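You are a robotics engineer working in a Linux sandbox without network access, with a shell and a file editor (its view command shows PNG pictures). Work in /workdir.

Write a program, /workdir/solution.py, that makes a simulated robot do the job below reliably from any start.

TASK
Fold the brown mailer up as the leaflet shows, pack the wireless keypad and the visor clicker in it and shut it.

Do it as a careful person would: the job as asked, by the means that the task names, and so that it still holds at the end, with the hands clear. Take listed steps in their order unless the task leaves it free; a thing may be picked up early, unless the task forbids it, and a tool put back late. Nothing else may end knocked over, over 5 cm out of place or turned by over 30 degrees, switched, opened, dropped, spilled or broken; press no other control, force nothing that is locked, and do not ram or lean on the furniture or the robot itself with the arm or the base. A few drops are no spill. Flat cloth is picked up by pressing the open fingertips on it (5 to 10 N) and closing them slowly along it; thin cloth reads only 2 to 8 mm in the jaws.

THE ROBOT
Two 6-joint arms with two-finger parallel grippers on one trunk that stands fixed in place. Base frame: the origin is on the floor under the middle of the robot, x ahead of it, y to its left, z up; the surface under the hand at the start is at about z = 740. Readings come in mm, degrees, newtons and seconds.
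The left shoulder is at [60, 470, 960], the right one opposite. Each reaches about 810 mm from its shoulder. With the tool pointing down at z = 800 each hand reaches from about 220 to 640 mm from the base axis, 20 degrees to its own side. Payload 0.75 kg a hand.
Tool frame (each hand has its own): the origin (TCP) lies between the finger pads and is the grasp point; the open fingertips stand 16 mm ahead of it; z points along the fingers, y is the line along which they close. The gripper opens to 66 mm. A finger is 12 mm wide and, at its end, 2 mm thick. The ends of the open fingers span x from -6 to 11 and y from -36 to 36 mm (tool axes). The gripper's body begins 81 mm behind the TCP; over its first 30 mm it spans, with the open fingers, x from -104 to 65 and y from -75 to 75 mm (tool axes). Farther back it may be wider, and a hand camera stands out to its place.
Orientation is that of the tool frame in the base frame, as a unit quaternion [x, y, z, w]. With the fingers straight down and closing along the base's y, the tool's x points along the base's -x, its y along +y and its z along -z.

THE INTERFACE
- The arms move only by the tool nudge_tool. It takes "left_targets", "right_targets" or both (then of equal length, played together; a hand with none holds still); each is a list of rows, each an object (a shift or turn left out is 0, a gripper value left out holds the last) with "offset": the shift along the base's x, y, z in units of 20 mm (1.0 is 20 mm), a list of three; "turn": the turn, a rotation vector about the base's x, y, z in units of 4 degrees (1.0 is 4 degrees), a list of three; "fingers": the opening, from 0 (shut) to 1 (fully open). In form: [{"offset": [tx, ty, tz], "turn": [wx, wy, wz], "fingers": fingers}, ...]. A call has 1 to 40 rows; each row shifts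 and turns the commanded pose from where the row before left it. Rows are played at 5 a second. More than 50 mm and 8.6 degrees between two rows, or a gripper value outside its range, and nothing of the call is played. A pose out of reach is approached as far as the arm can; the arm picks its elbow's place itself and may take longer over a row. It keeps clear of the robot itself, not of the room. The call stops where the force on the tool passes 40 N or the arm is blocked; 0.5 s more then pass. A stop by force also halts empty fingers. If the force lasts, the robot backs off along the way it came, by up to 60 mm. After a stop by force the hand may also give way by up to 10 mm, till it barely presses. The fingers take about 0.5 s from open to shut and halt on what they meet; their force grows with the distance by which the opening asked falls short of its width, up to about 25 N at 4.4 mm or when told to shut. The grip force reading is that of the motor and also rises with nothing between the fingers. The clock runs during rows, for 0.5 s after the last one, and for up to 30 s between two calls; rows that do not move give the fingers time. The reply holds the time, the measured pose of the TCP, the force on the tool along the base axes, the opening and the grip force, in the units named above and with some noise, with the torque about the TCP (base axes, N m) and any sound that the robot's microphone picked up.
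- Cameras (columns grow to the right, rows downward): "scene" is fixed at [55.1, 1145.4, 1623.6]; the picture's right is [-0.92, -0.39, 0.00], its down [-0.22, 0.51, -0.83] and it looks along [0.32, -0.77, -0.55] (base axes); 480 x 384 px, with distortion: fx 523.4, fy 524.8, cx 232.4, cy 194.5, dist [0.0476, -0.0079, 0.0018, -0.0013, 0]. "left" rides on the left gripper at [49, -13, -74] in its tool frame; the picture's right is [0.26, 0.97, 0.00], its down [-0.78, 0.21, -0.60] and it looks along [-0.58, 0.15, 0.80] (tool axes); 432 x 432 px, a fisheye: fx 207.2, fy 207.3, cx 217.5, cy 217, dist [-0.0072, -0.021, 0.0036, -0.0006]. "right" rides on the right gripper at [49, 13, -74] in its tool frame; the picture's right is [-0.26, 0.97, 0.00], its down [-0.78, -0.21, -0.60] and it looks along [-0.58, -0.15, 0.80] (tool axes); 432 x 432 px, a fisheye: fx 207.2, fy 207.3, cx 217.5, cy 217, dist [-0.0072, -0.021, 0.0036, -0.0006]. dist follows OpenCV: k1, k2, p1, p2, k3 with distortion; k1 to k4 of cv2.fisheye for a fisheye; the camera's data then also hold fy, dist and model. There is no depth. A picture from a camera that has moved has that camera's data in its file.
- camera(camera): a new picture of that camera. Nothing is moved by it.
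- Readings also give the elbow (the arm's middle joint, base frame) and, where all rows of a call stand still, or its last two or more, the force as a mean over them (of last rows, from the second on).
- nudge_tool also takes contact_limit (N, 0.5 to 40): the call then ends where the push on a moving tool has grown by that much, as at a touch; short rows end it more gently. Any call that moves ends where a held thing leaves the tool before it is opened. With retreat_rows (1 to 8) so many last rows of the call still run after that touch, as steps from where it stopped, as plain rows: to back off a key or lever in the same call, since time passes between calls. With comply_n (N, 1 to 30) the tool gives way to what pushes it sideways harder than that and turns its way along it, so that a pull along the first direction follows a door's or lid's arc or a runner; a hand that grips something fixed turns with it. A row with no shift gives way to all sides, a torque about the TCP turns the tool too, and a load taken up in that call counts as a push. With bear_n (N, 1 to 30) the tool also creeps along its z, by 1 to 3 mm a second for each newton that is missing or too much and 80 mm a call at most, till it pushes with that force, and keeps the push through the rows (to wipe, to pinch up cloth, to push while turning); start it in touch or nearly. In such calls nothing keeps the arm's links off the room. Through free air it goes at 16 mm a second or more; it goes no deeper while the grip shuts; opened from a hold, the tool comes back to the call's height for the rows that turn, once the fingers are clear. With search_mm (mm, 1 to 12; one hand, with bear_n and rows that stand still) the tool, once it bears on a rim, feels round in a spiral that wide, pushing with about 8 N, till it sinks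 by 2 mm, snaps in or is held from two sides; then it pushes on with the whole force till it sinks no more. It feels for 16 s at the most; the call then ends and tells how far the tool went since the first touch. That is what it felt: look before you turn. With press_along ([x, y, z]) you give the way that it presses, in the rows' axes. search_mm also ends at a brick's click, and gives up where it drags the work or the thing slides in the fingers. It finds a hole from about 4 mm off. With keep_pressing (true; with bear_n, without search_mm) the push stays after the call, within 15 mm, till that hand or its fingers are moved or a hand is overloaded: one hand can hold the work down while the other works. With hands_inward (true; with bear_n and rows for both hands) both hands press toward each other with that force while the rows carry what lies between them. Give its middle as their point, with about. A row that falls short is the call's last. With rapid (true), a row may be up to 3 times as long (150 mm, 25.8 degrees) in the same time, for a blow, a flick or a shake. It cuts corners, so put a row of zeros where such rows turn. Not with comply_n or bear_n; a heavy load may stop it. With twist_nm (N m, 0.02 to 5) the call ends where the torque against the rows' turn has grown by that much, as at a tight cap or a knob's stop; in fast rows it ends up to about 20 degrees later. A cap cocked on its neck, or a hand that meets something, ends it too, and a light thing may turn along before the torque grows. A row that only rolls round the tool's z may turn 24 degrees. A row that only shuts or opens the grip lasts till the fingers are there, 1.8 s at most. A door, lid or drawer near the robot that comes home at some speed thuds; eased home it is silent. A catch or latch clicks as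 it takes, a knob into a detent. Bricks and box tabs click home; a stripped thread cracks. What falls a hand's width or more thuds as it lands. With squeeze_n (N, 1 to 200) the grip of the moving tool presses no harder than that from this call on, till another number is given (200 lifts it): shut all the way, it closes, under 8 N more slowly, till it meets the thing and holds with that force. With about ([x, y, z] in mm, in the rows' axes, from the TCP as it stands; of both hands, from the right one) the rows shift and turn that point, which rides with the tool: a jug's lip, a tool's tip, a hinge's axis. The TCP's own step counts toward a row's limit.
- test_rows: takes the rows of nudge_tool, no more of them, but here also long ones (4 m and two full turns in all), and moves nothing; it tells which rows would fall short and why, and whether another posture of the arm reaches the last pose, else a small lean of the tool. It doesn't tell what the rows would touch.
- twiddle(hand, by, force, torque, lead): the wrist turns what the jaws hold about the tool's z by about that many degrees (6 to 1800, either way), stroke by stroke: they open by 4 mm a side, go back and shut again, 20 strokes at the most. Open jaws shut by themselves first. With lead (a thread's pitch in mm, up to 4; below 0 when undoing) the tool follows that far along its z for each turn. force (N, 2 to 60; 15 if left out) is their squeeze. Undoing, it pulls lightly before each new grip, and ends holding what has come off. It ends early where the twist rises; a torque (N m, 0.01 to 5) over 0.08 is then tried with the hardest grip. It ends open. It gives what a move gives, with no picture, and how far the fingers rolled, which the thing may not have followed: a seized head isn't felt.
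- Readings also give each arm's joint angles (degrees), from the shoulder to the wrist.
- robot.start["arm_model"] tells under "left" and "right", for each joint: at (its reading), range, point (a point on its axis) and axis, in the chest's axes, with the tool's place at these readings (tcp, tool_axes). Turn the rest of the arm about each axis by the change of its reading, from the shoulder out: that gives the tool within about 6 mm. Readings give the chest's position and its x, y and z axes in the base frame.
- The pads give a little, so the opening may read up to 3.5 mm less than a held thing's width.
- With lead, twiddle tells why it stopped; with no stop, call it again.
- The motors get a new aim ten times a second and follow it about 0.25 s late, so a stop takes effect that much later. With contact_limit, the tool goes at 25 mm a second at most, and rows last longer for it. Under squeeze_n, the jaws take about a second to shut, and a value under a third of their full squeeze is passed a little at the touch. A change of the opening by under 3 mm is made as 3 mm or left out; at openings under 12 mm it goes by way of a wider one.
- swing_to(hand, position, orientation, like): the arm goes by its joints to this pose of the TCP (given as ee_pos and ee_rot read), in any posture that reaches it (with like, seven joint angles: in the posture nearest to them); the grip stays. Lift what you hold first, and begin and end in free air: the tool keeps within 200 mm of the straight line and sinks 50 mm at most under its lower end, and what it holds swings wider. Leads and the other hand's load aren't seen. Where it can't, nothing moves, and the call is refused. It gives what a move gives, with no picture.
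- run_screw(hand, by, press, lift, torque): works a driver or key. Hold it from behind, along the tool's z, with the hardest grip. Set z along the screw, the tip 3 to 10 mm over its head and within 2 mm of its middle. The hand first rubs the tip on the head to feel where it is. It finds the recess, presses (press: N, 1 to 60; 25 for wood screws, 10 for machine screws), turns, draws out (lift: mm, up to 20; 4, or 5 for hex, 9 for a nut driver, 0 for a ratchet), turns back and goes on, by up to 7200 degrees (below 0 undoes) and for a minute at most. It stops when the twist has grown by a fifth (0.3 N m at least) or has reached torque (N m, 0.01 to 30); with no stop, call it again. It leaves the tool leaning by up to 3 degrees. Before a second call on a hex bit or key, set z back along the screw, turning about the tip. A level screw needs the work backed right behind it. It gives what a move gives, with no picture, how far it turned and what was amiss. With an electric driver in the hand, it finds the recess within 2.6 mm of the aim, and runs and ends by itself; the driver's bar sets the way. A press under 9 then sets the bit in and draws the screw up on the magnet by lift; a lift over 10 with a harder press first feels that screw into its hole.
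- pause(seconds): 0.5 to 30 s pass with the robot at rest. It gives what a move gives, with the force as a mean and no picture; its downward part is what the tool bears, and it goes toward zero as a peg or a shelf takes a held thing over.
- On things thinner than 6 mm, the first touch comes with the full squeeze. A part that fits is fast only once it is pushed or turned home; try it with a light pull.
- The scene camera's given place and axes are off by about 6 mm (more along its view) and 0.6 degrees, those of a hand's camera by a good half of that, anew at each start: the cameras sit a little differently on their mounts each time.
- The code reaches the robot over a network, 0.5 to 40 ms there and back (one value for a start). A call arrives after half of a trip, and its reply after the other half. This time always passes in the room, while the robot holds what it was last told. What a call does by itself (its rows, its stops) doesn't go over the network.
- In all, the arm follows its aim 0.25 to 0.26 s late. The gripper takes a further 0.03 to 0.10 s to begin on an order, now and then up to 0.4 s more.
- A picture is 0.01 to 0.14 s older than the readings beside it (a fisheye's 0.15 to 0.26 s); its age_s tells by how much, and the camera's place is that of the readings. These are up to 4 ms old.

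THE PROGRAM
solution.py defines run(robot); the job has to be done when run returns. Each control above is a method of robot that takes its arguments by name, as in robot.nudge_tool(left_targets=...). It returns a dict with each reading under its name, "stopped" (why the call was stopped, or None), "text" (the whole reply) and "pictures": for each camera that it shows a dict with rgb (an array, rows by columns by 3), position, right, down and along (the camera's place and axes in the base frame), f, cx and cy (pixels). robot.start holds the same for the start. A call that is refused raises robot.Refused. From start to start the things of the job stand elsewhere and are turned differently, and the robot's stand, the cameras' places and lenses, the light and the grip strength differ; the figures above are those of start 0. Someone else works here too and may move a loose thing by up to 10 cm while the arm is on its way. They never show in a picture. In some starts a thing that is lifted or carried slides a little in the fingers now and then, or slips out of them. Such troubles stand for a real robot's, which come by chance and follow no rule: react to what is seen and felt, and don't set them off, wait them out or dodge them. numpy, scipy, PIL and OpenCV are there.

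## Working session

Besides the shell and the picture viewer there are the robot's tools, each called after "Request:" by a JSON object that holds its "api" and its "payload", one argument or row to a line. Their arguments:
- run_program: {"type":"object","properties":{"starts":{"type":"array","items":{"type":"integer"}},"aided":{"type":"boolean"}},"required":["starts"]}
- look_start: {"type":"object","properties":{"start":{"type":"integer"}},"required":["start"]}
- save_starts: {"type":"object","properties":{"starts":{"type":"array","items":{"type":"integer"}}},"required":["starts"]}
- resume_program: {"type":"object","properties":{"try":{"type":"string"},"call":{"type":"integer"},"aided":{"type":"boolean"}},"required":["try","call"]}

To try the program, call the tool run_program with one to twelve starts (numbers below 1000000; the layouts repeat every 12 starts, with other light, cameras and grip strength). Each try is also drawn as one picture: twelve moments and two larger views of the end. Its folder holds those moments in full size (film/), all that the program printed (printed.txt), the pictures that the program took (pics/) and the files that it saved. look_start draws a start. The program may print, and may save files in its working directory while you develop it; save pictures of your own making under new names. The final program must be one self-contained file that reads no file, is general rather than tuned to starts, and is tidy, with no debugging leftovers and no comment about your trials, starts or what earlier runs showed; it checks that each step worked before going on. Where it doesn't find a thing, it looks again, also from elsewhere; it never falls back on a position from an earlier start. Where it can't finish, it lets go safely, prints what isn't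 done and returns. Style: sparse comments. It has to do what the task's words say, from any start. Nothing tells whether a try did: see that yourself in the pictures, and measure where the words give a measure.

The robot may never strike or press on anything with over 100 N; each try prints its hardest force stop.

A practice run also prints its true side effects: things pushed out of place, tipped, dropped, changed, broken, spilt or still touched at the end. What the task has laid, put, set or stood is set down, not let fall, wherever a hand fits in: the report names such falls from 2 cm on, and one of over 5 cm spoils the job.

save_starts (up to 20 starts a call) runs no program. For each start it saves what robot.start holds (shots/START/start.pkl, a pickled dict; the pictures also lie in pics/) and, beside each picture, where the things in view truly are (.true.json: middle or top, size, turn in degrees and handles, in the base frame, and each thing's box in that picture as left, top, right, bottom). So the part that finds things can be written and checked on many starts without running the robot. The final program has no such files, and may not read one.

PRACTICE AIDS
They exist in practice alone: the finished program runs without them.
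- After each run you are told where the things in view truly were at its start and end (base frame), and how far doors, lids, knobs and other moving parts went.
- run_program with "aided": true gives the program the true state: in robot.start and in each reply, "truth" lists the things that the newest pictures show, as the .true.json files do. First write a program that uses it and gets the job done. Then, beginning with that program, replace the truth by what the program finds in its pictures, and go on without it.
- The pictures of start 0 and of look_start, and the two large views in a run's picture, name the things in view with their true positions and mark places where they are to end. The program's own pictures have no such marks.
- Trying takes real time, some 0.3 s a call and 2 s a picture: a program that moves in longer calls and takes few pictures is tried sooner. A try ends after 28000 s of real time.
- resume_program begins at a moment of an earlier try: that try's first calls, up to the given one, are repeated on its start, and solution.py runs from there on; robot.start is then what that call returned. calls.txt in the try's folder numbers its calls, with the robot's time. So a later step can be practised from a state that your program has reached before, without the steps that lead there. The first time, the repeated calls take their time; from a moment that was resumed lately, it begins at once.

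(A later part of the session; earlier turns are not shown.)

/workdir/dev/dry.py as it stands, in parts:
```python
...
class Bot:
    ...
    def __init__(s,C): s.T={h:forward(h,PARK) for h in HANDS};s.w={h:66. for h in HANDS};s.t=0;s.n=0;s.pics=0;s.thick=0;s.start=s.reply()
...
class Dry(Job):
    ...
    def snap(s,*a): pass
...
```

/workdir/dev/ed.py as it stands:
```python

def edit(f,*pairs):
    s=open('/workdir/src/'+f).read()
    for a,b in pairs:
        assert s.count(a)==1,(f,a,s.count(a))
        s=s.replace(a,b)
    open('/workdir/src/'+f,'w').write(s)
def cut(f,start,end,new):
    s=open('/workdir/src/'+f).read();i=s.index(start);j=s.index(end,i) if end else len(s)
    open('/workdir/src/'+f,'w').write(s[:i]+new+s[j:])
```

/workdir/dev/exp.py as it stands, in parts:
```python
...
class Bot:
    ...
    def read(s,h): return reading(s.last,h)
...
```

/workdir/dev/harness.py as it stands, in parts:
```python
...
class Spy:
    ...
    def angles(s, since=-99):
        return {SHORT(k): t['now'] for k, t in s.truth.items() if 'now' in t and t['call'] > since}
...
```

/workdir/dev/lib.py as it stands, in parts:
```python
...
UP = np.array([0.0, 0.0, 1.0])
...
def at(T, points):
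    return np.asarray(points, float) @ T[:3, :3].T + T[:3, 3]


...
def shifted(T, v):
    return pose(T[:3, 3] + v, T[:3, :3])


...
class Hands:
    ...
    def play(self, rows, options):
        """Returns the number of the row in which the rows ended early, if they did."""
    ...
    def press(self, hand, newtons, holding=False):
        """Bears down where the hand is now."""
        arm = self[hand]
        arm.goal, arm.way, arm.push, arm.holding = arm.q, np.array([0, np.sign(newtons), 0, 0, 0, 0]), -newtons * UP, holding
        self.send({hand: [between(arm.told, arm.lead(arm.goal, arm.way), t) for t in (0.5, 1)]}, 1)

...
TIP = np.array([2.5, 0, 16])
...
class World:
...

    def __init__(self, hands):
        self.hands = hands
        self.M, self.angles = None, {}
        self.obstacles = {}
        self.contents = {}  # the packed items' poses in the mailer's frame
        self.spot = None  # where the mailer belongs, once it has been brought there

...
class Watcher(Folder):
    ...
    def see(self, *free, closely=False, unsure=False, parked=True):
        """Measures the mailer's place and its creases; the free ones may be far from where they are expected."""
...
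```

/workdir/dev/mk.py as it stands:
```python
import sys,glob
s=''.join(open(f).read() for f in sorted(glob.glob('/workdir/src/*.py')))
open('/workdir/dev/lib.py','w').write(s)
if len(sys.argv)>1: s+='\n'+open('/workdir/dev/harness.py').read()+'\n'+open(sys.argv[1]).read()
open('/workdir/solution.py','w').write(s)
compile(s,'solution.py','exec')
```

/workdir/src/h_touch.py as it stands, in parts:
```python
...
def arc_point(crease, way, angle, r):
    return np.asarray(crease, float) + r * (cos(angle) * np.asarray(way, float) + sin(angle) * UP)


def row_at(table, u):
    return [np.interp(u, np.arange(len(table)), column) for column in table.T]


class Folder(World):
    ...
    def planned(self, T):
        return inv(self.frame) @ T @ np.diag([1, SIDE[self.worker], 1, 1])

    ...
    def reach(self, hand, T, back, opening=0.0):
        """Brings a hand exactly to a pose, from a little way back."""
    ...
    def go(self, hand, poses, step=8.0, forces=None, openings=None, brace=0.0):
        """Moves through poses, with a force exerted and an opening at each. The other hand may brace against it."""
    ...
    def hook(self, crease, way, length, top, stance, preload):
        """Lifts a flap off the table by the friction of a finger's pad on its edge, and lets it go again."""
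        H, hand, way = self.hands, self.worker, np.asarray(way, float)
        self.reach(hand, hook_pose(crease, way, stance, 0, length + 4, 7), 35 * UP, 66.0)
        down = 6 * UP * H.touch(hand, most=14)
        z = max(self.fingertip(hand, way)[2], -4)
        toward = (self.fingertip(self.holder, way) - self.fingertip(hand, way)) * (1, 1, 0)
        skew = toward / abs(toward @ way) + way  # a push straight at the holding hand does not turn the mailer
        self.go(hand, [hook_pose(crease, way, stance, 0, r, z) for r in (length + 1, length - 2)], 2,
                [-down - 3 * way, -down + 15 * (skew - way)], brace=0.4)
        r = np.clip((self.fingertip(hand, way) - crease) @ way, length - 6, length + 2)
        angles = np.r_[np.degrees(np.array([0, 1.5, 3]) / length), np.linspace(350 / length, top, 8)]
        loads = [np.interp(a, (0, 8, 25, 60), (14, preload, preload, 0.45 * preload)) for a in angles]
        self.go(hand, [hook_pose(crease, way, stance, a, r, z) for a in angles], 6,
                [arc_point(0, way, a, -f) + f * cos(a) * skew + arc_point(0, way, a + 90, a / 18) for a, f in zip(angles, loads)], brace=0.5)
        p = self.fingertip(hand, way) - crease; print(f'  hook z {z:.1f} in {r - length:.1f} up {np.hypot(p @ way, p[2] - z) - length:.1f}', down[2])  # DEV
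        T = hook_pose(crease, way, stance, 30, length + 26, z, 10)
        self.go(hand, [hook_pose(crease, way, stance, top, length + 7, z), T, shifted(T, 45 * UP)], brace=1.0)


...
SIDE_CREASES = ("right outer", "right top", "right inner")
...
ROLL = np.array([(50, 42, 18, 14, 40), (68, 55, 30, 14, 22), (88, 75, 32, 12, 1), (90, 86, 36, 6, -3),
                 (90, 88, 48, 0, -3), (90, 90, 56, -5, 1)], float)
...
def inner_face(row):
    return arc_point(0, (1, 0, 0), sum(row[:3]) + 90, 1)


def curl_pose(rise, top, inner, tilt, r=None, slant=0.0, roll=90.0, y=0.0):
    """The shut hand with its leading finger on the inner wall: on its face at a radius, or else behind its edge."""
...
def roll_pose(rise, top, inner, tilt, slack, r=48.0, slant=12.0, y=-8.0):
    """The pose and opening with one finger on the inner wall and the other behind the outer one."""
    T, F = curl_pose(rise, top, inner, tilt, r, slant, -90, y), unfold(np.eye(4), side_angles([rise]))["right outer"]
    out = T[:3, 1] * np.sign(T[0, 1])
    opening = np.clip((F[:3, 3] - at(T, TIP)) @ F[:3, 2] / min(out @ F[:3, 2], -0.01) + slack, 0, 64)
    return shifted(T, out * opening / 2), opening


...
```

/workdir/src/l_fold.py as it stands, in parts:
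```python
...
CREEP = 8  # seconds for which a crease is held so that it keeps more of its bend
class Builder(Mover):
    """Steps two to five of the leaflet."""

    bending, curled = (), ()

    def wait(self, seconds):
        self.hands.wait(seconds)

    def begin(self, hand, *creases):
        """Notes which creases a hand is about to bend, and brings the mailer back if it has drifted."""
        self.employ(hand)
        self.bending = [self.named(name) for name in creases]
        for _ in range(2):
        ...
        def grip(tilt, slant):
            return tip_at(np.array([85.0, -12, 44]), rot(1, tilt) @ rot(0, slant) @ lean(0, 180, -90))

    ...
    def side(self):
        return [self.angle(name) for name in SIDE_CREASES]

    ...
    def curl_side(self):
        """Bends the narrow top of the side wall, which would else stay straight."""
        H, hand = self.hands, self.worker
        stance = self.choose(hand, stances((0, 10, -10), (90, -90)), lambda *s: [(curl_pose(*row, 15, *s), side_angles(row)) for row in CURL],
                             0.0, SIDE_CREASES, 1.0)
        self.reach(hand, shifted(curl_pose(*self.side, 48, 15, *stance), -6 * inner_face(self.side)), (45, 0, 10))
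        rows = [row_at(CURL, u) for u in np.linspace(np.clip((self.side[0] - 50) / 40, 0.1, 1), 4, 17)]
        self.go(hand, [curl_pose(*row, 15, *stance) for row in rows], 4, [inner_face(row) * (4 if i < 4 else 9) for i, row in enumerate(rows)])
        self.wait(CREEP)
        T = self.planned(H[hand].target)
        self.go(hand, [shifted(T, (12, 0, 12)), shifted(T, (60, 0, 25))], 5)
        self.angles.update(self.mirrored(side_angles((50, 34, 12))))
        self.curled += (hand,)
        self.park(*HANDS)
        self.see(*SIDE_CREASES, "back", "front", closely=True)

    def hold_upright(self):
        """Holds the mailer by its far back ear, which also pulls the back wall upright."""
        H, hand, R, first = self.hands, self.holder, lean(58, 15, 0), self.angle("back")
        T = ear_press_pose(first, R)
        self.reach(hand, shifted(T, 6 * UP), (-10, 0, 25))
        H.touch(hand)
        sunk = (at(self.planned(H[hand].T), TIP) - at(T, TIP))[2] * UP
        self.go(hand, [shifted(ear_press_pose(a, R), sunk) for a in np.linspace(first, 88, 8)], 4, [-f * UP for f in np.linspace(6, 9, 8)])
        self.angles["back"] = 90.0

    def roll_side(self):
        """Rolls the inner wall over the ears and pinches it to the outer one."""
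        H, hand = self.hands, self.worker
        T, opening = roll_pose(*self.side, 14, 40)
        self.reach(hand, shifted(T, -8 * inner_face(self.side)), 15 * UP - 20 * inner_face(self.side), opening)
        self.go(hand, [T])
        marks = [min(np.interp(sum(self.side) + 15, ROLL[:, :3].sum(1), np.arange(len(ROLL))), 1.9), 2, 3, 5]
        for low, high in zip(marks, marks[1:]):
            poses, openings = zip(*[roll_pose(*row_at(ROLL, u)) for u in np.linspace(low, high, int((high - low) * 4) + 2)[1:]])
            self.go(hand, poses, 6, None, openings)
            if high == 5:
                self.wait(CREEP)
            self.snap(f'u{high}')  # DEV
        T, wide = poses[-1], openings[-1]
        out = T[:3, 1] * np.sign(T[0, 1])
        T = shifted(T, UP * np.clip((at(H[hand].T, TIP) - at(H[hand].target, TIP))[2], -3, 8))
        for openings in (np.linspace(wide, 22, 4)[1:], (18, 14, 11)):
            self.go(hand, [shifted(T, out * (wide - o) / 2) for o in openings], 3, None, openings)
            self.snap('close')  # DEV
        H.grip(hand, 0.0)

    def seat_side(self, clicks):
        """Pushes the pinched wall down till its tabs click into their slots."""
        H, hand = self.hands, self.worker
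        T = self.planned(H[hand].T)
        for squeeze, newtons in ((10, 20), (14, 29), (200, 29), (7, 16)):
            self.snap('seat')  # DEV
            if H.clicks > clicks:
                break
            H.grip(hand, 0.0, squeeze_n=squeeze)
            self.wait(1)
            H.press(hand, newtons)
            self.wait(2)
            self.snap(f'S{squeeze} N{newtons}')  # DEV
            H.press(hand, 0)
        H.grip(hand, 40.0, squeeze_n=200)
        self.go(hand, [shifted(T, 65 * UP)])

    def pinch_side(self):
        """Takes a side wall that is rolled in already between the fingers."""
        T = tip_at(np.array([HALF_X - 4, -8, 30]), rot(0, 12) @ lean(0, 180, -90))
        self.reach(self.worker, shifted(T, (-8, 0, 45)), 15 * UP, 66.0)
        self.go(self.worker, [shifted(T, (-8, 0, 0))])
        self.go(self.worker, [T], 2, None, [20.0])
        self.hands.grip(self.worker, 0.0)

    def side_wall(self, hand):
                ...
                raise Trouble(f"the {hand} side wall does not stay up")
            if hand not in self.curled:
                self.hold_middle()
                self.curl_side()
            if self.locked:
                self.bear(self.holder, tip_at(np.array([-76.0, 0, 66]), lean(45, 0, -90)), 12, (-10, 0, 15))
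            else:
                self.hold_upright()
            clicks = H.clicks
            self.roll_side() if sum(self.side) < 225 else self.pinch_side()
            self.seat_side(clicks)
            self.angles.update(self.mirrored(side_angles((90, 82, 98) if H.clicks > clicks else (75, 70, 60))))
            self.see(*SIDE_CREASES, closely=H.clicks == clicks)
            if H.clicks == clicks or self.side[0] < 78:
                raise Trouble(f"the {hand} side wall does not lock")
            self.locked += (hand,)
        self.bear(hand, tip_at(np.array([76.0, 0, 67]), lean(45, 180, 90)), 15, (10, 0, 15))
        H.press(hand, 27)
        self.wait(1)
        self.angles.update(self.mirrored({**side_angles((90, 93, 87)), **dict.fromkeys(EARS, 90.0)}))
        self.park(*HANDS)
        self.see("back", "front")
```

```bash
cd /workdir && cat > /tmp/e.py <<'E'
exec(open('dev/ed.py').read())
edit('h_touch.py',('for a in angles], 6,\n                [arc_point(0, way, a, -f)','for a in angles], 16,\n                [arc_point(0, way, a, -f)'),
('''        """Lifts a flap off the table by the friction of a finger's pad on its edge, and lets it go again."""''',
'''        """Lifts a flap off the table by the friction of a pad on its edge, briskly as it creeps, and lets it go again."""'''))
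cut('l_fold.py','    def roll_side','    def pinch_side','''    def roll_side(self):
        """Rolls the inner wall over the ears and brings it against the outer one."""
        hand, (rise, top, inner) = self.worker, self.side
        if top + inner < 85:
            first = min(np.interp(sum(self.side) + 15, ROLL[:, :3].sum(1), np.arange(len(ROLL))), 1.9)
            rows = [(*self.side, 14, 40)] + [row_at(ROLL, u) for u in np.linspace(first, 5, 18)[1:]]
            back = -28 * inner_face(self.side) + 15 * UP
        else:  # a wall that has sprung back is first pushed upright from outside
            rows = [(a, top, inner - 14, 12 + 0.8 * (90 - a), slack) for a, slack in zip(np.linspace(rise, 90, 7), (12, 2, 0, 0, -1, -2, -3))]
            rows += list(np.linspace(rows[-1], ROLL[-1], 7)[1:])
            back = -45 * roll_pose(*rows[0])[0][:3, 2]
        poses, openings = zip(*[roll_pose(*row) for row in rows])
        self.reach(hand, shifted(poses[0], 0.3 * back), 0.7 * back, openings[0])
        self.go(hand, poses, 6, None, openings)
        self.wait(CREEP)
        self.snap('u5')  # DEV
        T, wide, openings = poses[-1], openings[-1], np.linspace(openings[-1], 11, 7)[1:]
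        out = T[:3, 1] * np.sign(T[0, 1])
        self.go(hand, [shifted(T, out * (wide - o) / 2) for o in openings], 3, [-4 * UP] * 6, openings)

    def seat_side(self, clicks):
        """Pinches the wall flat and strokes it downward till its tabs click into their slots."""
        H, hand = self.hands, self.worker
        for _ in range(3):
            width = H.grip(hand, 0.0)
            self.snap('close')  # DEV
            if not 11.5 < width < 25:
                break
            H.grip(hand, width + 7)
            T = self.planned(H[hand].T)
            self.go(hand, [shifted(T, (0, 0, max(18 - at(T, TIP)[2], -9)))], 3, [-3 * UP])
        T = self.planned(H[hand].T)
        for share, squeeze in ((0.4, 10), (0.7, 15), (1, 200)):
            if H.clicks == clicks and width < 25:
                H.grip(hand, 0.0, squeeze_n=squeeze)
                self.go(hand, [shifted(T, share * (7 - at(T, TIP)[2]) * UP)], 3, [(-2, 0, -min(squeeze, 22))])
                self.wait(1)
                self.snap(f'S{squeeze}')  # DEV
                H.press(hand, 0)
        H.grip(hand, min(width + 32, 66), squeeze_n=200)
        self.go(hand, [shifted(T, 70 * UP)])

''')
edit('l_fold.py',('''        self.go(self.worker, [T], 2, None, [20.0])
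        self.hands.grip(self.worker, 0.0)
''','''        self.go(self.worker, [T], 2, None, [20.0])
'''),
('np.linspace(first, 88, 8)','np.linspace(first, 85.5, 8)'),('self.angles["back"] = 90.0','self.angles["back"] = 87.0'),
('''            clicks = H.clicks
''','''            clicks = self.clicks.setdefault(hand, H.clicks)
'''),
('(90, 82, 98) if H.clicks > clicks else (75, 70, 60)','(90, 82, 98) if H.clicks > clicks else (90, 72, 108)'),
('''            self.see(*SIDE_CREASES, closely=H.clicks == clicks)
            if H.clicks == clicks or self.side[0] < 78:
''','''            self.see(*SIDE_CREASES, closely=H.clicks == clicks, unsure=H.clicks == clicks)
            if H.clicks == clicks or self.side[0] < 66:
'''),
('''    bending, curled = (), ()
''','''    def __init__(self, hands):
        super().__init__(hands)
        self.bending, self.curled = (), ()
        self.clicks = {}  # how many had been heard before each side wall was rolled
'''),
('''        self.go(hand, [curl_pose(*row, 15, *stance) for row in rows], 4, [inner_face(row) * (4 if i < 4 else 9) for i, row in enumerate(rows)])
''','''        for a, b in ((0, 5), (5, 9), (9, 13), (13, 15), (15, 17)):  # DEV
            self.go(hand, [curl_pose(*row, 15, *stance) for row in rows[a:b]], 4, [inner_face(row) * (4 if i < 4 else 9) for i, row in enumerate(rows)][a:b]); self.snap(f'curl {np.array(rows[b - 1])}', ('left', 'right', 'scene'))  # DEV
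'''))
E
python3 /tmp/e.py; cat > dev/e14.py <<'E'
def run(robot):
    R,H,W=begin(robot,'/workdir/runs/066_start81/m/553.pkl')
    play(W,7,7)
E
python3 dev/mk.py dev/e14.py; timeout 300 python3 dev/dry.py 55 6,7 2>&1 | tail -8; python3 dev/mk.py dev/e14.py
```

```text
===== 6
Traceback (most recent call last):
  File "/workdir/dev/dry.py", line 69, in <module>
    for st in sys.argv[2].split(','): print('=====',st);dry(int(sys.argv[1]),st,recover='-r' in sys.argv)
                                                        ~~~^^^^^^^^^^^^^^^^^^^^^^^^^^^^^^^^^^^^^^^^^^^^^^
  File "/workdir/dev/dry.py", line 57, in dry
    f=min(glob.glob(f'/workdir/runs/{run:03d}_start{start}/m/*.pkl'),key=lambda f:int(f.split('/')[-1][:-4]));C=pickle.load(open(f,'rb'))
ValueError: min() iterable argument is empty
```

```bash
cd /workdir && timeout 300 python3 dev/dry.py 66 81 2>&1 | tail -8 | cut -c1-200; python3 dev/mk.py dev/e14.py
```

```text
-- 10 pack the keypad ok=True t=831 calls=368 pics=93 cpu=1.0
-- 11 fold the left wing ok=True t=885 calls=386 pics=98 cpu=1.0
  choose left ((6, -3), 30, 4, 193) 3.6
  tuck grip 0.0
-- 12 fold the tuck ok=True t=943 calls=409 pics=102 cpu=1.6
-- 13 fold the right wing ok=True t=977 calls=421 pics=105 cpu=0.6
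  choose right (-35, 72, -30, -45) 3.4
-- 14 shut the lid ok=True t=1072 calls=477 pics=110 cpu=8.5
```

Request:
{"api": "resume_program", "payload": {
  "try": "066_start81",
  "call": 553,
  "aided": true
}}

```text
start 81: the program ran to its end; ended at 1258 s after 259 calls; force stops 0; side effects: none; picture: runs/069_start81/film.png
truly, at the start (base frame, mm): brown mailer middle [309.0, 34.0, 741.0], turned -94.0 degrees; wireless keypad middle [499.0, -308.0, 749.0], turned -143.0 degrees; brown mailer inside top [313.0, 33.0, 743.0], turned -94.0 degrees; visor clicker middle [303.0, 350.0, 748.0], turned 119.0 degrees; brown mailer right inner wall middle [295.0, -152.0, 741.0], turned to 0.0 degrees (shut 90.0, open 0.0); brown mailer right wall top middle [298.0, -119.0, 741.0], turned to 0.0 degrees (shut 90.0, open 0.0); brown mailer left outer wall middle [319.0, 152.0, 741.0], turned to -0.0 degrees (shut 90.0, open 0.0); brown mailer left wall top middle [321.0, 186.0, 741.0], turned to 0.0 degrees (shut 90.0, open 0.0); brown mailer right outer wall middle [300.0, -85.0, 741.0], turned to -0.0 degrees (shut 90.0, open 0.0); brown mailer left inner wall middle [324.0, 219.0, 741.0], turned to 0.0 degrees (shut 90.0, open 0.0); brown mailer right back ear middle [386.0, -83.0, 741.0], turned to 0.0 degrees (shut 90.0, open 0.0); brown mailer left back ear middle [403.0, 137.0, 741.0], turned to 0.0 degrees (shut 90.0, open 0.0); brown mailer left front ear middle [233.0, 150.0, 741.0], turned to -0.0 degrees (shut 90.0, open 0.0); brown mailer right front ear middle [216.0, -69.0, 741.0], turned to -0.0 degrees (shut 90.0, open 0.0); brown mailer back wall middle [396.0, 27.0, 741.0], turned to -0.0 degrees (shut 90.0, open 0.0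); brown mailer front wall middle [223.0, 40.0, 741.0], turned to 0.0 degrees (shut 90.0, open 0.0)
truly, at the end (base frame, mm): brown mailer middle [397.0, -35.0, 741.0], turned -92.0 degrees; wireless keypad middle [497.0, -346.0, 749.0], turned 90.0 degrees; brown mailer inside top [401.0, -35.0, 743.0], turned -92.0 degrees; visor clicker middle [303.0, 350.0, 748.0], turned 119.0 degrees; brown mailer right lid wing middle [451.0, -137.0, 858.0], turned to -0.7 degrees (shut 90.0, open 0.0); brown mailer left lid wing middle [459.0, 62.0, 858.0], turned to -0.0 degrees (shut 90.0, open 0.0); brown mailer left wall top middle [401.0, 50.0, 802.0], turned to 93.1 degrees (shut 90.0, open 0.0); brown mailer right wall top middle [393.0, -120.0, 802.0], turned to 93.5 degrees (shut 90.0, open 0.0); brown mailer left outer wall middle [401.0, 53.0, 772.0], turned to 89.6 degrees (shut 90.0, open 0.0); brown mailer right outer wall middle [393.0, -124.0, 772.0], turned to 89.6 degrees (shut 90.0, open 0.0); brown mailer left inner wall middle [401.0, 46.0, 772.0], turned to 86.2 degrees (shut 90.0, open 0.0); brown mailer right inner wall middle [394.0, -116.0, 772.0], turned to 85.8 degrees (shut 90.0, open 0.0); brown mailer tuck flap middle [456.0, -38.0, 939.0], turned to -0.0 degrees (shut 90.0, open 0.0); brown mailer lid middle [455.0, -38.0, 857.0], turned to 0.0 degrees (shut 90.0, open 0.0); brown mailer front wall middle [340.0, -33.0, 772.0], turned to 89.4 degrees (shut 90.0, open 0.0); brown mailer back wall middle [454.0, -38.0, 772.0], turned to 89.4 degrees (shut 90.0, open 0.0)
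truly, parts that move: brown mailer right inner wall turns from 90 (shut) to 0 (open) degrees: 0 at the start, 0 to 86.4 on the way, 85.8 at the end; brown mailer right wall top turns from 90 (shut) to 0 (open) degrees: 0 at the start, 0 to 94.3 on the way, 93.5 at the end; brown mailer left outer wall turns from 90 (shut) to 0 (open) degrees: -0 at the start, -0 to 90.5 on the way, 89.6 at the end; brown mailer left wall top turns from 90 (shut) to 0 (open) degrees: 0 at the start, 0 to 99.5 on the way, 93.1 at the end; brown mailer right outer wall turns from 90 (shut) to 0 (open) degrees: -0 at the start, -0 to 90.4 on the way, 89.6 at the end; brown mailer left inner wall turns from 90 (shut) to 0 (open) degrees: 0 at the start, -8.5 to 109 on the way, 86.2 at the end; brown mailer right back ear turns from 90 (shut) to 0 (open) degrees: 0 at the start, 0 to 89.8 on the way, 89.5 at the end; brown mailer left back ear turns from 90 (shut) to 0 (open) degrees: 0 at the start, 0 to 90.3 on the way, 89.5 at the end
done, t 1258 cpu 16 stops 1 retries 1
```

```bash
cd /workdir && cat runs/069_start81/log.txt | cut -c1-210
```

```text
/workdir/runs/069_start81
[571] hold_middle: box=393,-29,-90 back=88 front=88 Lbe=70 Lfe=84 Rbe=90 Rfe=90 Rinner=86 Rwing=-1 Router=90 Rtop=93 | saw  0.76  
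  hook z -0.5 in -1.1 up -4.7 6.0
[589] lift: Linner=-2 Ltop=2 | saw Louter=2 Ltop=-2 Linner=0 0.75  
  hook z -0.6 in -0.8 up -4.2 6.0
[610] lift: box=393,-29,-91 Louter=1 Ltop=3 | saw Louter=3 Ltop=-2 Linner=0 0.75  
  hook z -0.4 in -0.9 up -3.7 6.0
[628] lift: Lbe=72 Louter=4 Ltop=4 | saw Louter=7 Ltop=-2 Linner=-1 0.76  
Trying to roll the left side wall in: the left side wall does not lift
   ^ at 628 ['side_wall', 'raise_side']
[631] failed:  | l tip [225.6 -42.  212.1] aim [225.4 -42.3 212. ] F [-2.9  6.9  0.6] w 66.0
[637] recover:  | saw Louter=7 Ltop=-2 Linner=0 back=87 0.75  
[645] recover:  | saw Louter=7 Ltop=-3 Linner=2 back=87 0.75  
[660] hold_middle:  | saw  0.77  
  hook z -0.4 in -3.9 up -8.2 6.0
[681] lift: box=393,-30,-91 front=89 Lbe=80 Linner=0 Louter=9 Ltop=6 | saw Louter=13 Ltop=-2 Linner=-1 0.75  
[701] raise_side: Lbe=85 Lfe=85 Linner=1 Louter=49 Ltop=8 | saw Louter=48 Ltop=7 Linner=5 0.83  
[709] curl [90.1  4.8 22.8 44.8]: Lbe=90 Lfe=90 Linner=7 Louter=90 Ltop=20 | l tip [81.4 -3.7 79.2] aim [83.6 -0.  81.9] F [ 8.8 -6.6  4.2] w 0.0
[713] curl [91.  15.5 32.1 41.8]: Linner=8 Ltop=36 | l tip [76.8 -3.9 76.3] aim [75.2 -0.  80. ] F [11.2 -7.5  8. ] w 0.0
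[717] curl [89.6 45.6 35.  37.9]: box=396,-32,-92 Linner=-8 Ltop=51 | l tip [73.3  0.2 75. ] aim [69.4 -0.  71.2] F [ 20.7 -13.2  23.4] w 0.0
[721] curl [82.3 57.8 35.  36. ]: Linner=3 Ltop=39 | l tip [78.4 -0.3 73.3] aim [76.4 -0.  69. ] F [-0.8  2.8  3. ] w 0.0
[725] curl [75. 70. 35. 34.]: Linner=2 Ltop=29 | l tip [85.2 -1.1 68. ] aim [83.5 -0.  65.7] F [ 1.  -1.7  5.8] w 0.0
[740] curl_side: box=395,-33,-92 Lbe=85 Lfe=86 Linner=1 Louter=50 Ltop=23 | saw Louter=50 Ltop=20 Linner=5 back=88 front=89 0.77  
[763] u5: box=397,-33,-92 Lbe=90 Lfe=90 Linner=42 Louter=90 Ltop=100 Rtop=94 | l tip [72.  -5.5 29.8] aim [72.2 -8.  25. ] F [ 5.3 -2.8  4.2] w 37.3
  [764] ODD stopped in row 7 (left hand): the held thing left the tool; the commanded pose is now the measured one
[769] close: front=88 Linner=108 Ltop=72 | l tip [85.2 -5.9 28.5] aim [85.5 -8.  26.2] F [-8.2  4.9  0.1] w 8.6
  [771] ODD heard: click, click
[774] S10: front=89 Linner=99 Ltop=81 Rtop=93 | l tip [85.  -5.4 17.6] aim [85.2 -5.9 19.9] F [-2.1  0.9 14. ] w 9.4
[784] side_wall: box=397,-34,-92 back=89 Linner=98 | saw Louter=90 Ltop=66 Linner=122 0.71 OFF Ltop=66/81 Linner=122/98 
  CORRECTED
[812] side_wall: box=397,-35,-92 Linner=86 Ltop=93 Rtop=94 | saw back=88 front=83 0.67 OFF front=83/89 
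MARK 7 call 812 t 1258 cpu 16
done, t 1258 cpu 16 stops 1 retries 1
```

```bash
cd /workdir && wc -l src/* dev/*.py | tail -60 && cat src/l_fold.py
```

```text
    33 dev/e1.py
     7 dev/e10.py
     5 dev/e11.py
     3 dev/e12.py
    25 dev/e13.py
     3 dev/e14.py
    41 dev/e2.py
    31 dev/e3.py
    30 dev/e4.py
    34 dev/e5.py
    34 dev/e5_walls.py
    12 dev/e6.py
    30 dev/e7.py
    34 dev/e8.py
    19 dev/e9.py
    10 dev/ed.py
    53 dev/exp.py
    46 dev/fit0.py
     9 dev/fk.py
    11 dev/fr1.py
    16 dev/g1.py
    25 dev/g2.py
   124 dev/harness.py
    75 dev/harness_old.py
    10 dev/keys.py
    40 dev/kin.py
    10 dev/lg.py
  2382 dev/lib.py
    14 dev/map.py
     6 dev/mk.py
    45 dev/off.py
     9 dev/pp.py
    10 dev/ps.py
    12 dev/r1.py
     7 dev/r2.py
    89 dev/s2.py
     2 dev/sd.py
     9 dev/sees.py
    18 dev/sheet.py
    55 dev/st.py
    20 dev/sv.py
    12 dev/t1.py
     7 dev/t10.py
     8 dev/t11.py
     6 dev/t12.py
    32 dev/t13.py
     9 dev/t2.py
    10 dev/t3.py
    10 dev/t4.py
     5 dev/t5.py
     8 dev/t6.py
     7 dev/t7.py
    17 dev/t8.py
    11 dev/t9.py
    19 dev/top.py
    31 dev/vis.py
    18 dev/vs.py
    21 dev/vt.py
     3 dev/x.py
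  6206 total


# ------------------------------------------------------ folding the walls

# An ear's angle, and the tilt, heading and roll of the finger that pushes it.
EARS = {"right back ear": np.array([(0, 52, 175, 40), (145, 46, 158, 40)], float),
        "right front ear": np.array([(-45, 28, 198, 66), (30, 50, 177, 66)], float)}
CREEP = 8  # seconds for which a crease is held so that it keeps more of its bend


class Builder(Mover):
    """Steps two to five of the leaflet."""

    def __init__(self, hands):
        super().__init__(hands)
        self.bending, self.curled = (), ()
        self.clicks = {}  # how many had been heard before each side wall was rolled

    def wait(self, seconds):
        self.hands.wait(seconds)

    def begin(self, hand, *creases):
        """Notes which creases a hand is about to bend, and brings the mailer back if it has drifted."""
        self.employ(hand)
        self.bending = [self.named(name) for name in creases]
        for _ in range(2):
            if self.astray(self.spot):
                self.park(*HANDS)
                try:
                    self.move_to(self.spot)
                except Trouble as trouble:
                    print("The mailer stays where it is:", trouble)
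                    break
        self.employ(hand)

    def move_to(self, target):
        """Slides the mailer, by a finished side wall if it has one."""
        H = self.hands
        if not self.locked:
            self.slide([between(self.M, target, t) for t in np.linspace(0, 1, 17)])
            return self.see()

        def grip(tilt, slant):
            return tip_at(np.array([85.0, -12, 44]), rot(1, tilt) @ rot(0, slant) @ lean(0, 180, -90))

        hand = min(self.locked, key=lambda h: SIDE[h] * self.M[1, 3])
        self.employ(hand)
        T = grip(*self.choose(hand, stances((0,), (12, 20, 28)), lambda *s: [(grip(*s), {})], 40.0))
        self.reach(hand, shifted(T, 30 * UP), 15 * UP, 40.0)
        self.go(hand, [T])
        if 6 < H.grip(hand, 0.0) < 16:
            H.joint_path(hand, [target @ inv(self.M) @ self.placed(T)])
            self.M = target
            self.go(hand, [shifted(T, 2 * UP), T])
            H.settle(hand, 1.5, 2)
        H.grip(hand, 40.0)
        self.go(hand, [shifted(T, 55 * UP)])
        self.see()

    def lift(self, stroke, creases, high, tries=3):
        """Hooks a flap up till it stays off the table. Returns whether it does."""
        for _ in range(tries):
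            self.hook(*stroke)
            self.see(*creases)
            if high():
                return True
            if self.astray(self.spot, 14, 4.5):
                raise Trouble("the mailer has slipped")
        return False

    def back_wall(self):
        H, hand, creases = self.hands, "right", ("back", "right back ear")
        self.begin(hand, *creases)
        if self.angle("back") < 64:
            self.hold(55, -30, 43, 89, 38)
            self.see()
            if self.angle("back") < 5.5 and not self.lift(BACK_HOOK, creases, lambda: self.angle("back") > 5.5):
                raise Trouble("the back wall does not lift")
            first = max(self.angle("back") - 20, 0)
            T, z = fork_pose(first, 66, 146, 44), 0.0
            self.reach(hand, shifted(T, 0 if first else 9 * UP), (25, 0, 0) if first else 40 * UP, 66.0)
            if not first:
                H.touch(hand)
                z = max(self.fingertip(hand, -UP)[2], -3) + 1.5
            self.go(hand, [shifted(T, (z + 1) * UP)] + [shifted(fork_pose(first, 66, x, 44), z * UP) for x in (140, 72)], 5)
            for low, high, opening in ((first + 10, 70, 66), (70, 112, 9), (112, 130, 30)):
                H[hand].opening, angles = opening, np.linspace(low, high, 7)
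                self.go(hand, [fork_pose(a, opening) for a in angles], 8, [arc_point(0, (0, 1, 0), a + 90, a / 18) for a in angles])
            self.wait(CREEP)
            T = fork_pose(75, 30)
            self.go(hand, [fork_pose(a, 30) for a in (115, 100, 85)] + [T, shifted(T, (0, 12, 0)), shifted(T, (80, 15, 35))])
            self.angles["back"] = 73.0
            self.see(*creases)
            self.let_go(self.holder)
        if self.angle("back") < 64:
            raise Trouble("the back wall does not stay up")

    def front_wall(self):
        hand, crease, way, stance = "right", (60, -HALF_Y, 0), (0, -1, 0), (-11, -90)
        creases = "front", "left front ear", "right front ear"
        self.begin(hand, *creases)
        if self.angle("front") < 14:
            self.hold(-50, -8, 43, -9, 228)
            self.see()
            if not self.lift(FRONT_HOOK, ["front"], lambda: self.angle("front") > 14):
                raise Trouble("the front wall does not lift")
            self.let_go(self.holder)

        def opening(angle):
            return float(np.interp(angle, (100, 130), (66, 30)))

        def shove(angle):
            return shove_pose(crease, way, stance, angle, WALL, min(16, angle / 2.5), 14, opening(angle))

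        if self.angle("front") < 78:
            self.begin(hand, *creases)
            self.hold(-15, 33, 30, 37, 140)
            self.see("front")
            forth, back = np.linspace(self.angle("front"), 160, 22), np.arange(160, 69, -10)
            self.reach(hand, shifted(shove(forth[0]), (0, -9, 0)), 30 * UP, 66.0)
            self.go(hand, [shove(a) for a in forth], 8, [arc_point(0, way, a + 90, min(a / 20, 6)) for a in forth], [opening(a) for a in forth])
            self.wait(CREEP)
            self.go(hand, [shove(a) for a in back] + [hook_pose(crease, way, stance, 75, 85, pitch=15)], 8, None, [opening(a) for a in back] + [66])
            self.angles.update(zip(creases, (95.0, -40.0, -40.0)))
            self.park(*HANDS)
            self.see(*creases, "back")
        if self.angle("front") < 78:
            raise Trouble("the front wall does not stay up")

    def ear(self, name):
        hand, table, now = self.worker, EARS[name], self.mirrored(self.angles)
        place = 123, (76.5 if "back" in name else -76.5)

        def push(angle, *change):
            R = lean(*np.add([np.interp(angle, table[:, 0], column) for column in table.T[1:]], change))
            return behind({**now, name: angle}, name, place, R)

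        def face(angle):
            return unfold(np.eye(4), {**now, name: angle})[name][:3, 2]

        first = self.angle(name)
        change = self.choose(hand, stances((0, -8, -16, 8), (0, -10, 10), (0, -20, 20, -45)),
                             lambda *c: [(push(a, *c), {name: a}) for a in (first, 50, 100, 142)], 0.0, [name], 1.0)
        self.reach(hand, shifted(push(first, *change), -7 * face(first)), np.array([18, 0, 28]) - 3 * face(first))
        angles = np.linspace(first, 142, 18)
        self.go(hand, [push(a, *change) for a in angles], 8, [face(a) * max(a, 0) / 45 for a in angles])
        self.wait(CREEP)
        self.go(hand, [push(a, *change) for a in np.linspace(142, 65, 8)] + [shifted(push(65, *change), (25, 0, 25))])
        self.angles[self.named(name)] = 84.0
        self.see(name, name.split()[1])

    def ears(self, hand):
        self.park(*HANDS)
        self.begin(hand, *EARS, "back", "front")
        for name in EARS:
            if self.angle(name) < 62:
                self.hold_middle()
                self.ear(name)
            if self.angle(name) < 62:
                raise Trouble(f"the {self.named(name)} does not stay in")

    def hold_middle(self):
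        if not self.hands[self.holder].holding:
            self.hold(*((-23, -9, 11, 53, 143) if self.locked else (-18, -15, 24, 0, 177)), 20)
            self.see()

    @property
    def side(self):
        return [self.angle(name) for name in SIDE_CREASES]

    def raise_side(self):
        """Lifts the side's flap and bends it up at its foot."""
        hand = self.worker
        if edge_height(self.side) < 14 and not self.lift(SIDE_HOOK, SIDE_CREASES, lambda: edge_height(self.side) > 14):
            raise Trouble(f"the {hand} side wall does not lift")
        first = np.interp(edge_height(self.side), [edge_height(row) for row in RAISE[:3]], (0, 1, 2))
        rows = [row_at(RAISE, u) for u in np.linspace(first + 0.2, 4, 16)]
        stance = self.choose(hand, stances((0, 10, -10), (90, -90)), lambda *s: [(curl_pose(*row, None, *s), side_angles(row)) for row in rows[::5]],
                             0.0, SIDE_CREASES, 1.0)
        T = curl_pose(*self.side, 30, None, *stance)
        self.reach(hand, shifted(T, (9, 0, -2)), (12, 0, 30))
        self.go(hand, [T] + [curl_pose(*row, None, *stance) for row in rows], 6)
        self.wait(4)
        poses = [curl_pose(*row_at(RAISE, u), None, *stance) for u in np.linspace(4, 1.7, 8)]
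        self.go(hand, poses + [shifted(poses[-1], (25, 0, 0))])
        self.angles.update(self.mirrored(side_angles((48, 4, 15))))
        self.see(*SIDE_CREASES, closely=True)

    def curl_side(self):
        """Bends the narrow top of the side wall, which would else stay straight."""
        H, hand = self.hands, self.worker
        stance = self.choose(hand, stances((0, 10, -10), (90, -90)), lambda *s: [(curl_pose(*row, 15, *s), side_angles(row)) for row in CURL],
                             0.0, SIDE_CREASES, 1.0)
        self.reach(hand, shifted(curl_pose(*self.side, 48, 15, *stance), -6 * inner_face(self.side)), (45, 0, 10))
        rows = [row_at(CURL, u) for u in np.linspace(np.clip((self.side[0] - 50) / 40, 0.1, 1), 4, 17)]
        for a, b in ((0, 5), (5, 9), (9, 13), (13, 15), (15, 17)):  # DEV
            self.go(hand, [curl_pose(*row, 15, *stance) for row in rows[a:b]], 4, [inner_face(row) * (4 if i < 4 else 9) for i, row in enumerate(rows)][a:b]); self.snap(f'curl {np.array(rows[b - 1])}', ('left', 'right', 'scene'))  # DEV
        self.wait(CREEP)
        T = self.planned(H[hand].target)
        self.go(hand, [shifted(T, (12, 0, 12)), shifted(T, (60, 0, 25))], 5)
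        self.angles.update(self.mirrored(side_angles((50, 34, 12))))
        self.curled += (hand,)
        self.park(*HANDS)
        self.see(*SIDE_CREASES, "back", "front", closely=True)

    def hold_upright(self):
        """Holds the mailer by its far back ear, which also pulls the back wall upright."""
        H, hand, R, first = self.hands, self.holder, lean(58, 15, 0), self.angle("back")
        T = ear_press_pose(first, R)
        self.reach(hand, shifted(T, 6 * UP), (-10, 0, 25))
        H.touch(hand)
        sunk = (at(self.planned(H[hand].T), TIP) - at(T, TIP))[2] * UP
        self.go(hand, [shifted(ear_press_pose(a, R), sunk) for a in np.linspace(first, 85.5, 8)], 4, [-f * UP for f in np.linspace(6, 9, 8)])
        self.angles["back"] = 87.0

    def roll_side(self):
        """Rolls the inner wall over the ears and brings it against the outer one."""
        hand, (rise, top, inner) = self.worker, self.side
        if top + inner < 85:
            first = min(np.interp(sum(self.side) + 15, ROLL[:, :3].sum(1), np.arange(len(ROLL))), 1.9)
            rows = [(*self.side, 14, 40)] + [row_at(ROLL, u) for u in np.linspace(first, 5, 18)[1:]]
            back = -28 * inner_face(self.side) + 15 * UP
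        else:  # a wall that has sprung back is first pushed upright from outside
            rows = [(a, top, inner - 14, 12 + 0.8 * (90 - a), slack) for a, slack in zip(np.linspace(rise, 90, 7), (12, 2, 0, 0, -1, -2, -3))]
            rows += list(np.linspace(rows[-1], ROLL[-1], 7)[1:])
            back = -45 * roll_pose(*rows[0])[0][:3, 2]
        poses, openings = zip(*[roll_pose(*row) for row in rows])
        self.reach(hand, shifted(poses[0], 0.3 * back), 0.7 * back, openings[0])
        self.go(hand, poses, 6, None, openings)
        self.wait(CREEP)
        self.snap('u5')  # DEV
        T, wide, openings = poses[-1], openings[-1], np.linspace(openings[-1], 11, 7)[1:]
        out = T[:3, 1] * np.sign(T[0, 1])
        self.go(hand, [shifted(T, out * (wide - o) / 2) for o in openings], 3, [-4 * UP] * 6, openings)

    def seat_side(self, clicks):
        """Pinches the wall flat and strokes it downward till its tabs click into their slots."""
        H, hand = self.hands, self.worker
        for _ in range(3):
            width = H.grip(hand, 0.0)
            self.snap('close')  # DEV
            if not 11.5 < width < 25:
                break
            H.grip(hand, width + 7)
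            T = self.planned(H[hand].T)
            self.go(hand, [shifted(T, (0, 0, max(18 - at(T, TIP)[2], -9)))], 3, [-3 * UP])
        T = self.planned(H[hand].T)
        for share, squeeze in ((0.4, 10), (0.7, 15), (1, 200)):
            if H.clicks == clicks and width < 25:
                H.grip(hand, 0.0, squeeze_n=squeeze)
                self.go(hand, [shifted(T, share * (7 - at(T, TIP)[2]) * UP)], 3, [(-2, 0, -min(squeeze, 22))])
                self.wait(1)
                self.snap(f'S{squeeze}')  # DEV
                H.press(hand, 0)
        H.grip(hand, min(width + 32, 66), squeeze_n=200)
        self.go(hand, [shifted(T, 70 * UP)])

    def pinch_side(self):
        """Takes a side wall that is rolled in already between the fingers."""
        T = tip_at(np.array([HALF_X - 4, -8, 30]), rot(0, 12) @ lean(0, 180, -90))
        self.reach(self.worker, shifted(T, (-8, 0, 45)), 15 * UP, 66.0)
        self.go(self.worker, [shifted(T, (-8, 0, 0))])
        self.go(self.worker, [T], 2, None, [20.0])

    def side_wall(self, hand):
        H = self.hands
        if self.locked:
            self.park(*HANDS)
        self.begin(hand, *SIDE_CREASES, "back")
        if hand not in self.locked:
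            for tries in range(3):
                if self.side[0] < 33:
                    self.hold_middle()
                    self.raise_side()
            if self.side[0] < 33:
                raise Trouble(f"the {hand} side wall does not stay up")
            if hand not in self.curled:
                self.hold_middle()
                self.curl_side()
            if self.locked:
                self.bear(self.holder, tip_at(np.array([-76.0, 0, 66]), lean(45, 0, -90)), 12, (-10, 0, 15))
            else:
                self.hold_upright()
            clicks = self.clicks.setdefault(hand, H.clicks)
            self.roll_side() if sum(self.side) < 225 else self.pinch_side()
            self.seat_side(clicks)
            self.angles.update(self.mirrored(side_angles((90, 82, 98) if H.clicks > clicks else (90, 72, 108))))
            self.see(*SIDE_CREASES, closely=H.clicks == clicks, unsure=H.clicks == clicks)
            if H.clicks == clicks or self.side[0] < 66:
                raise Trouble(f"the {hand} side wall does not lock")
            self.locked += (hand,)
        self.bear(hand, tip_at(np.array([76.0, 0, 67]), lean(45, 180, 90)), 15, (10, 0, 15))
        H.press(hand, 27)
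        self.wait(1)
        self.angles.update(self.mirrored({**side_angles((90, 93, 87)), **dict.fromkeys(EARS, 90.0)}))
        self.park(*HANDS)
        self.see("back", "front")
```

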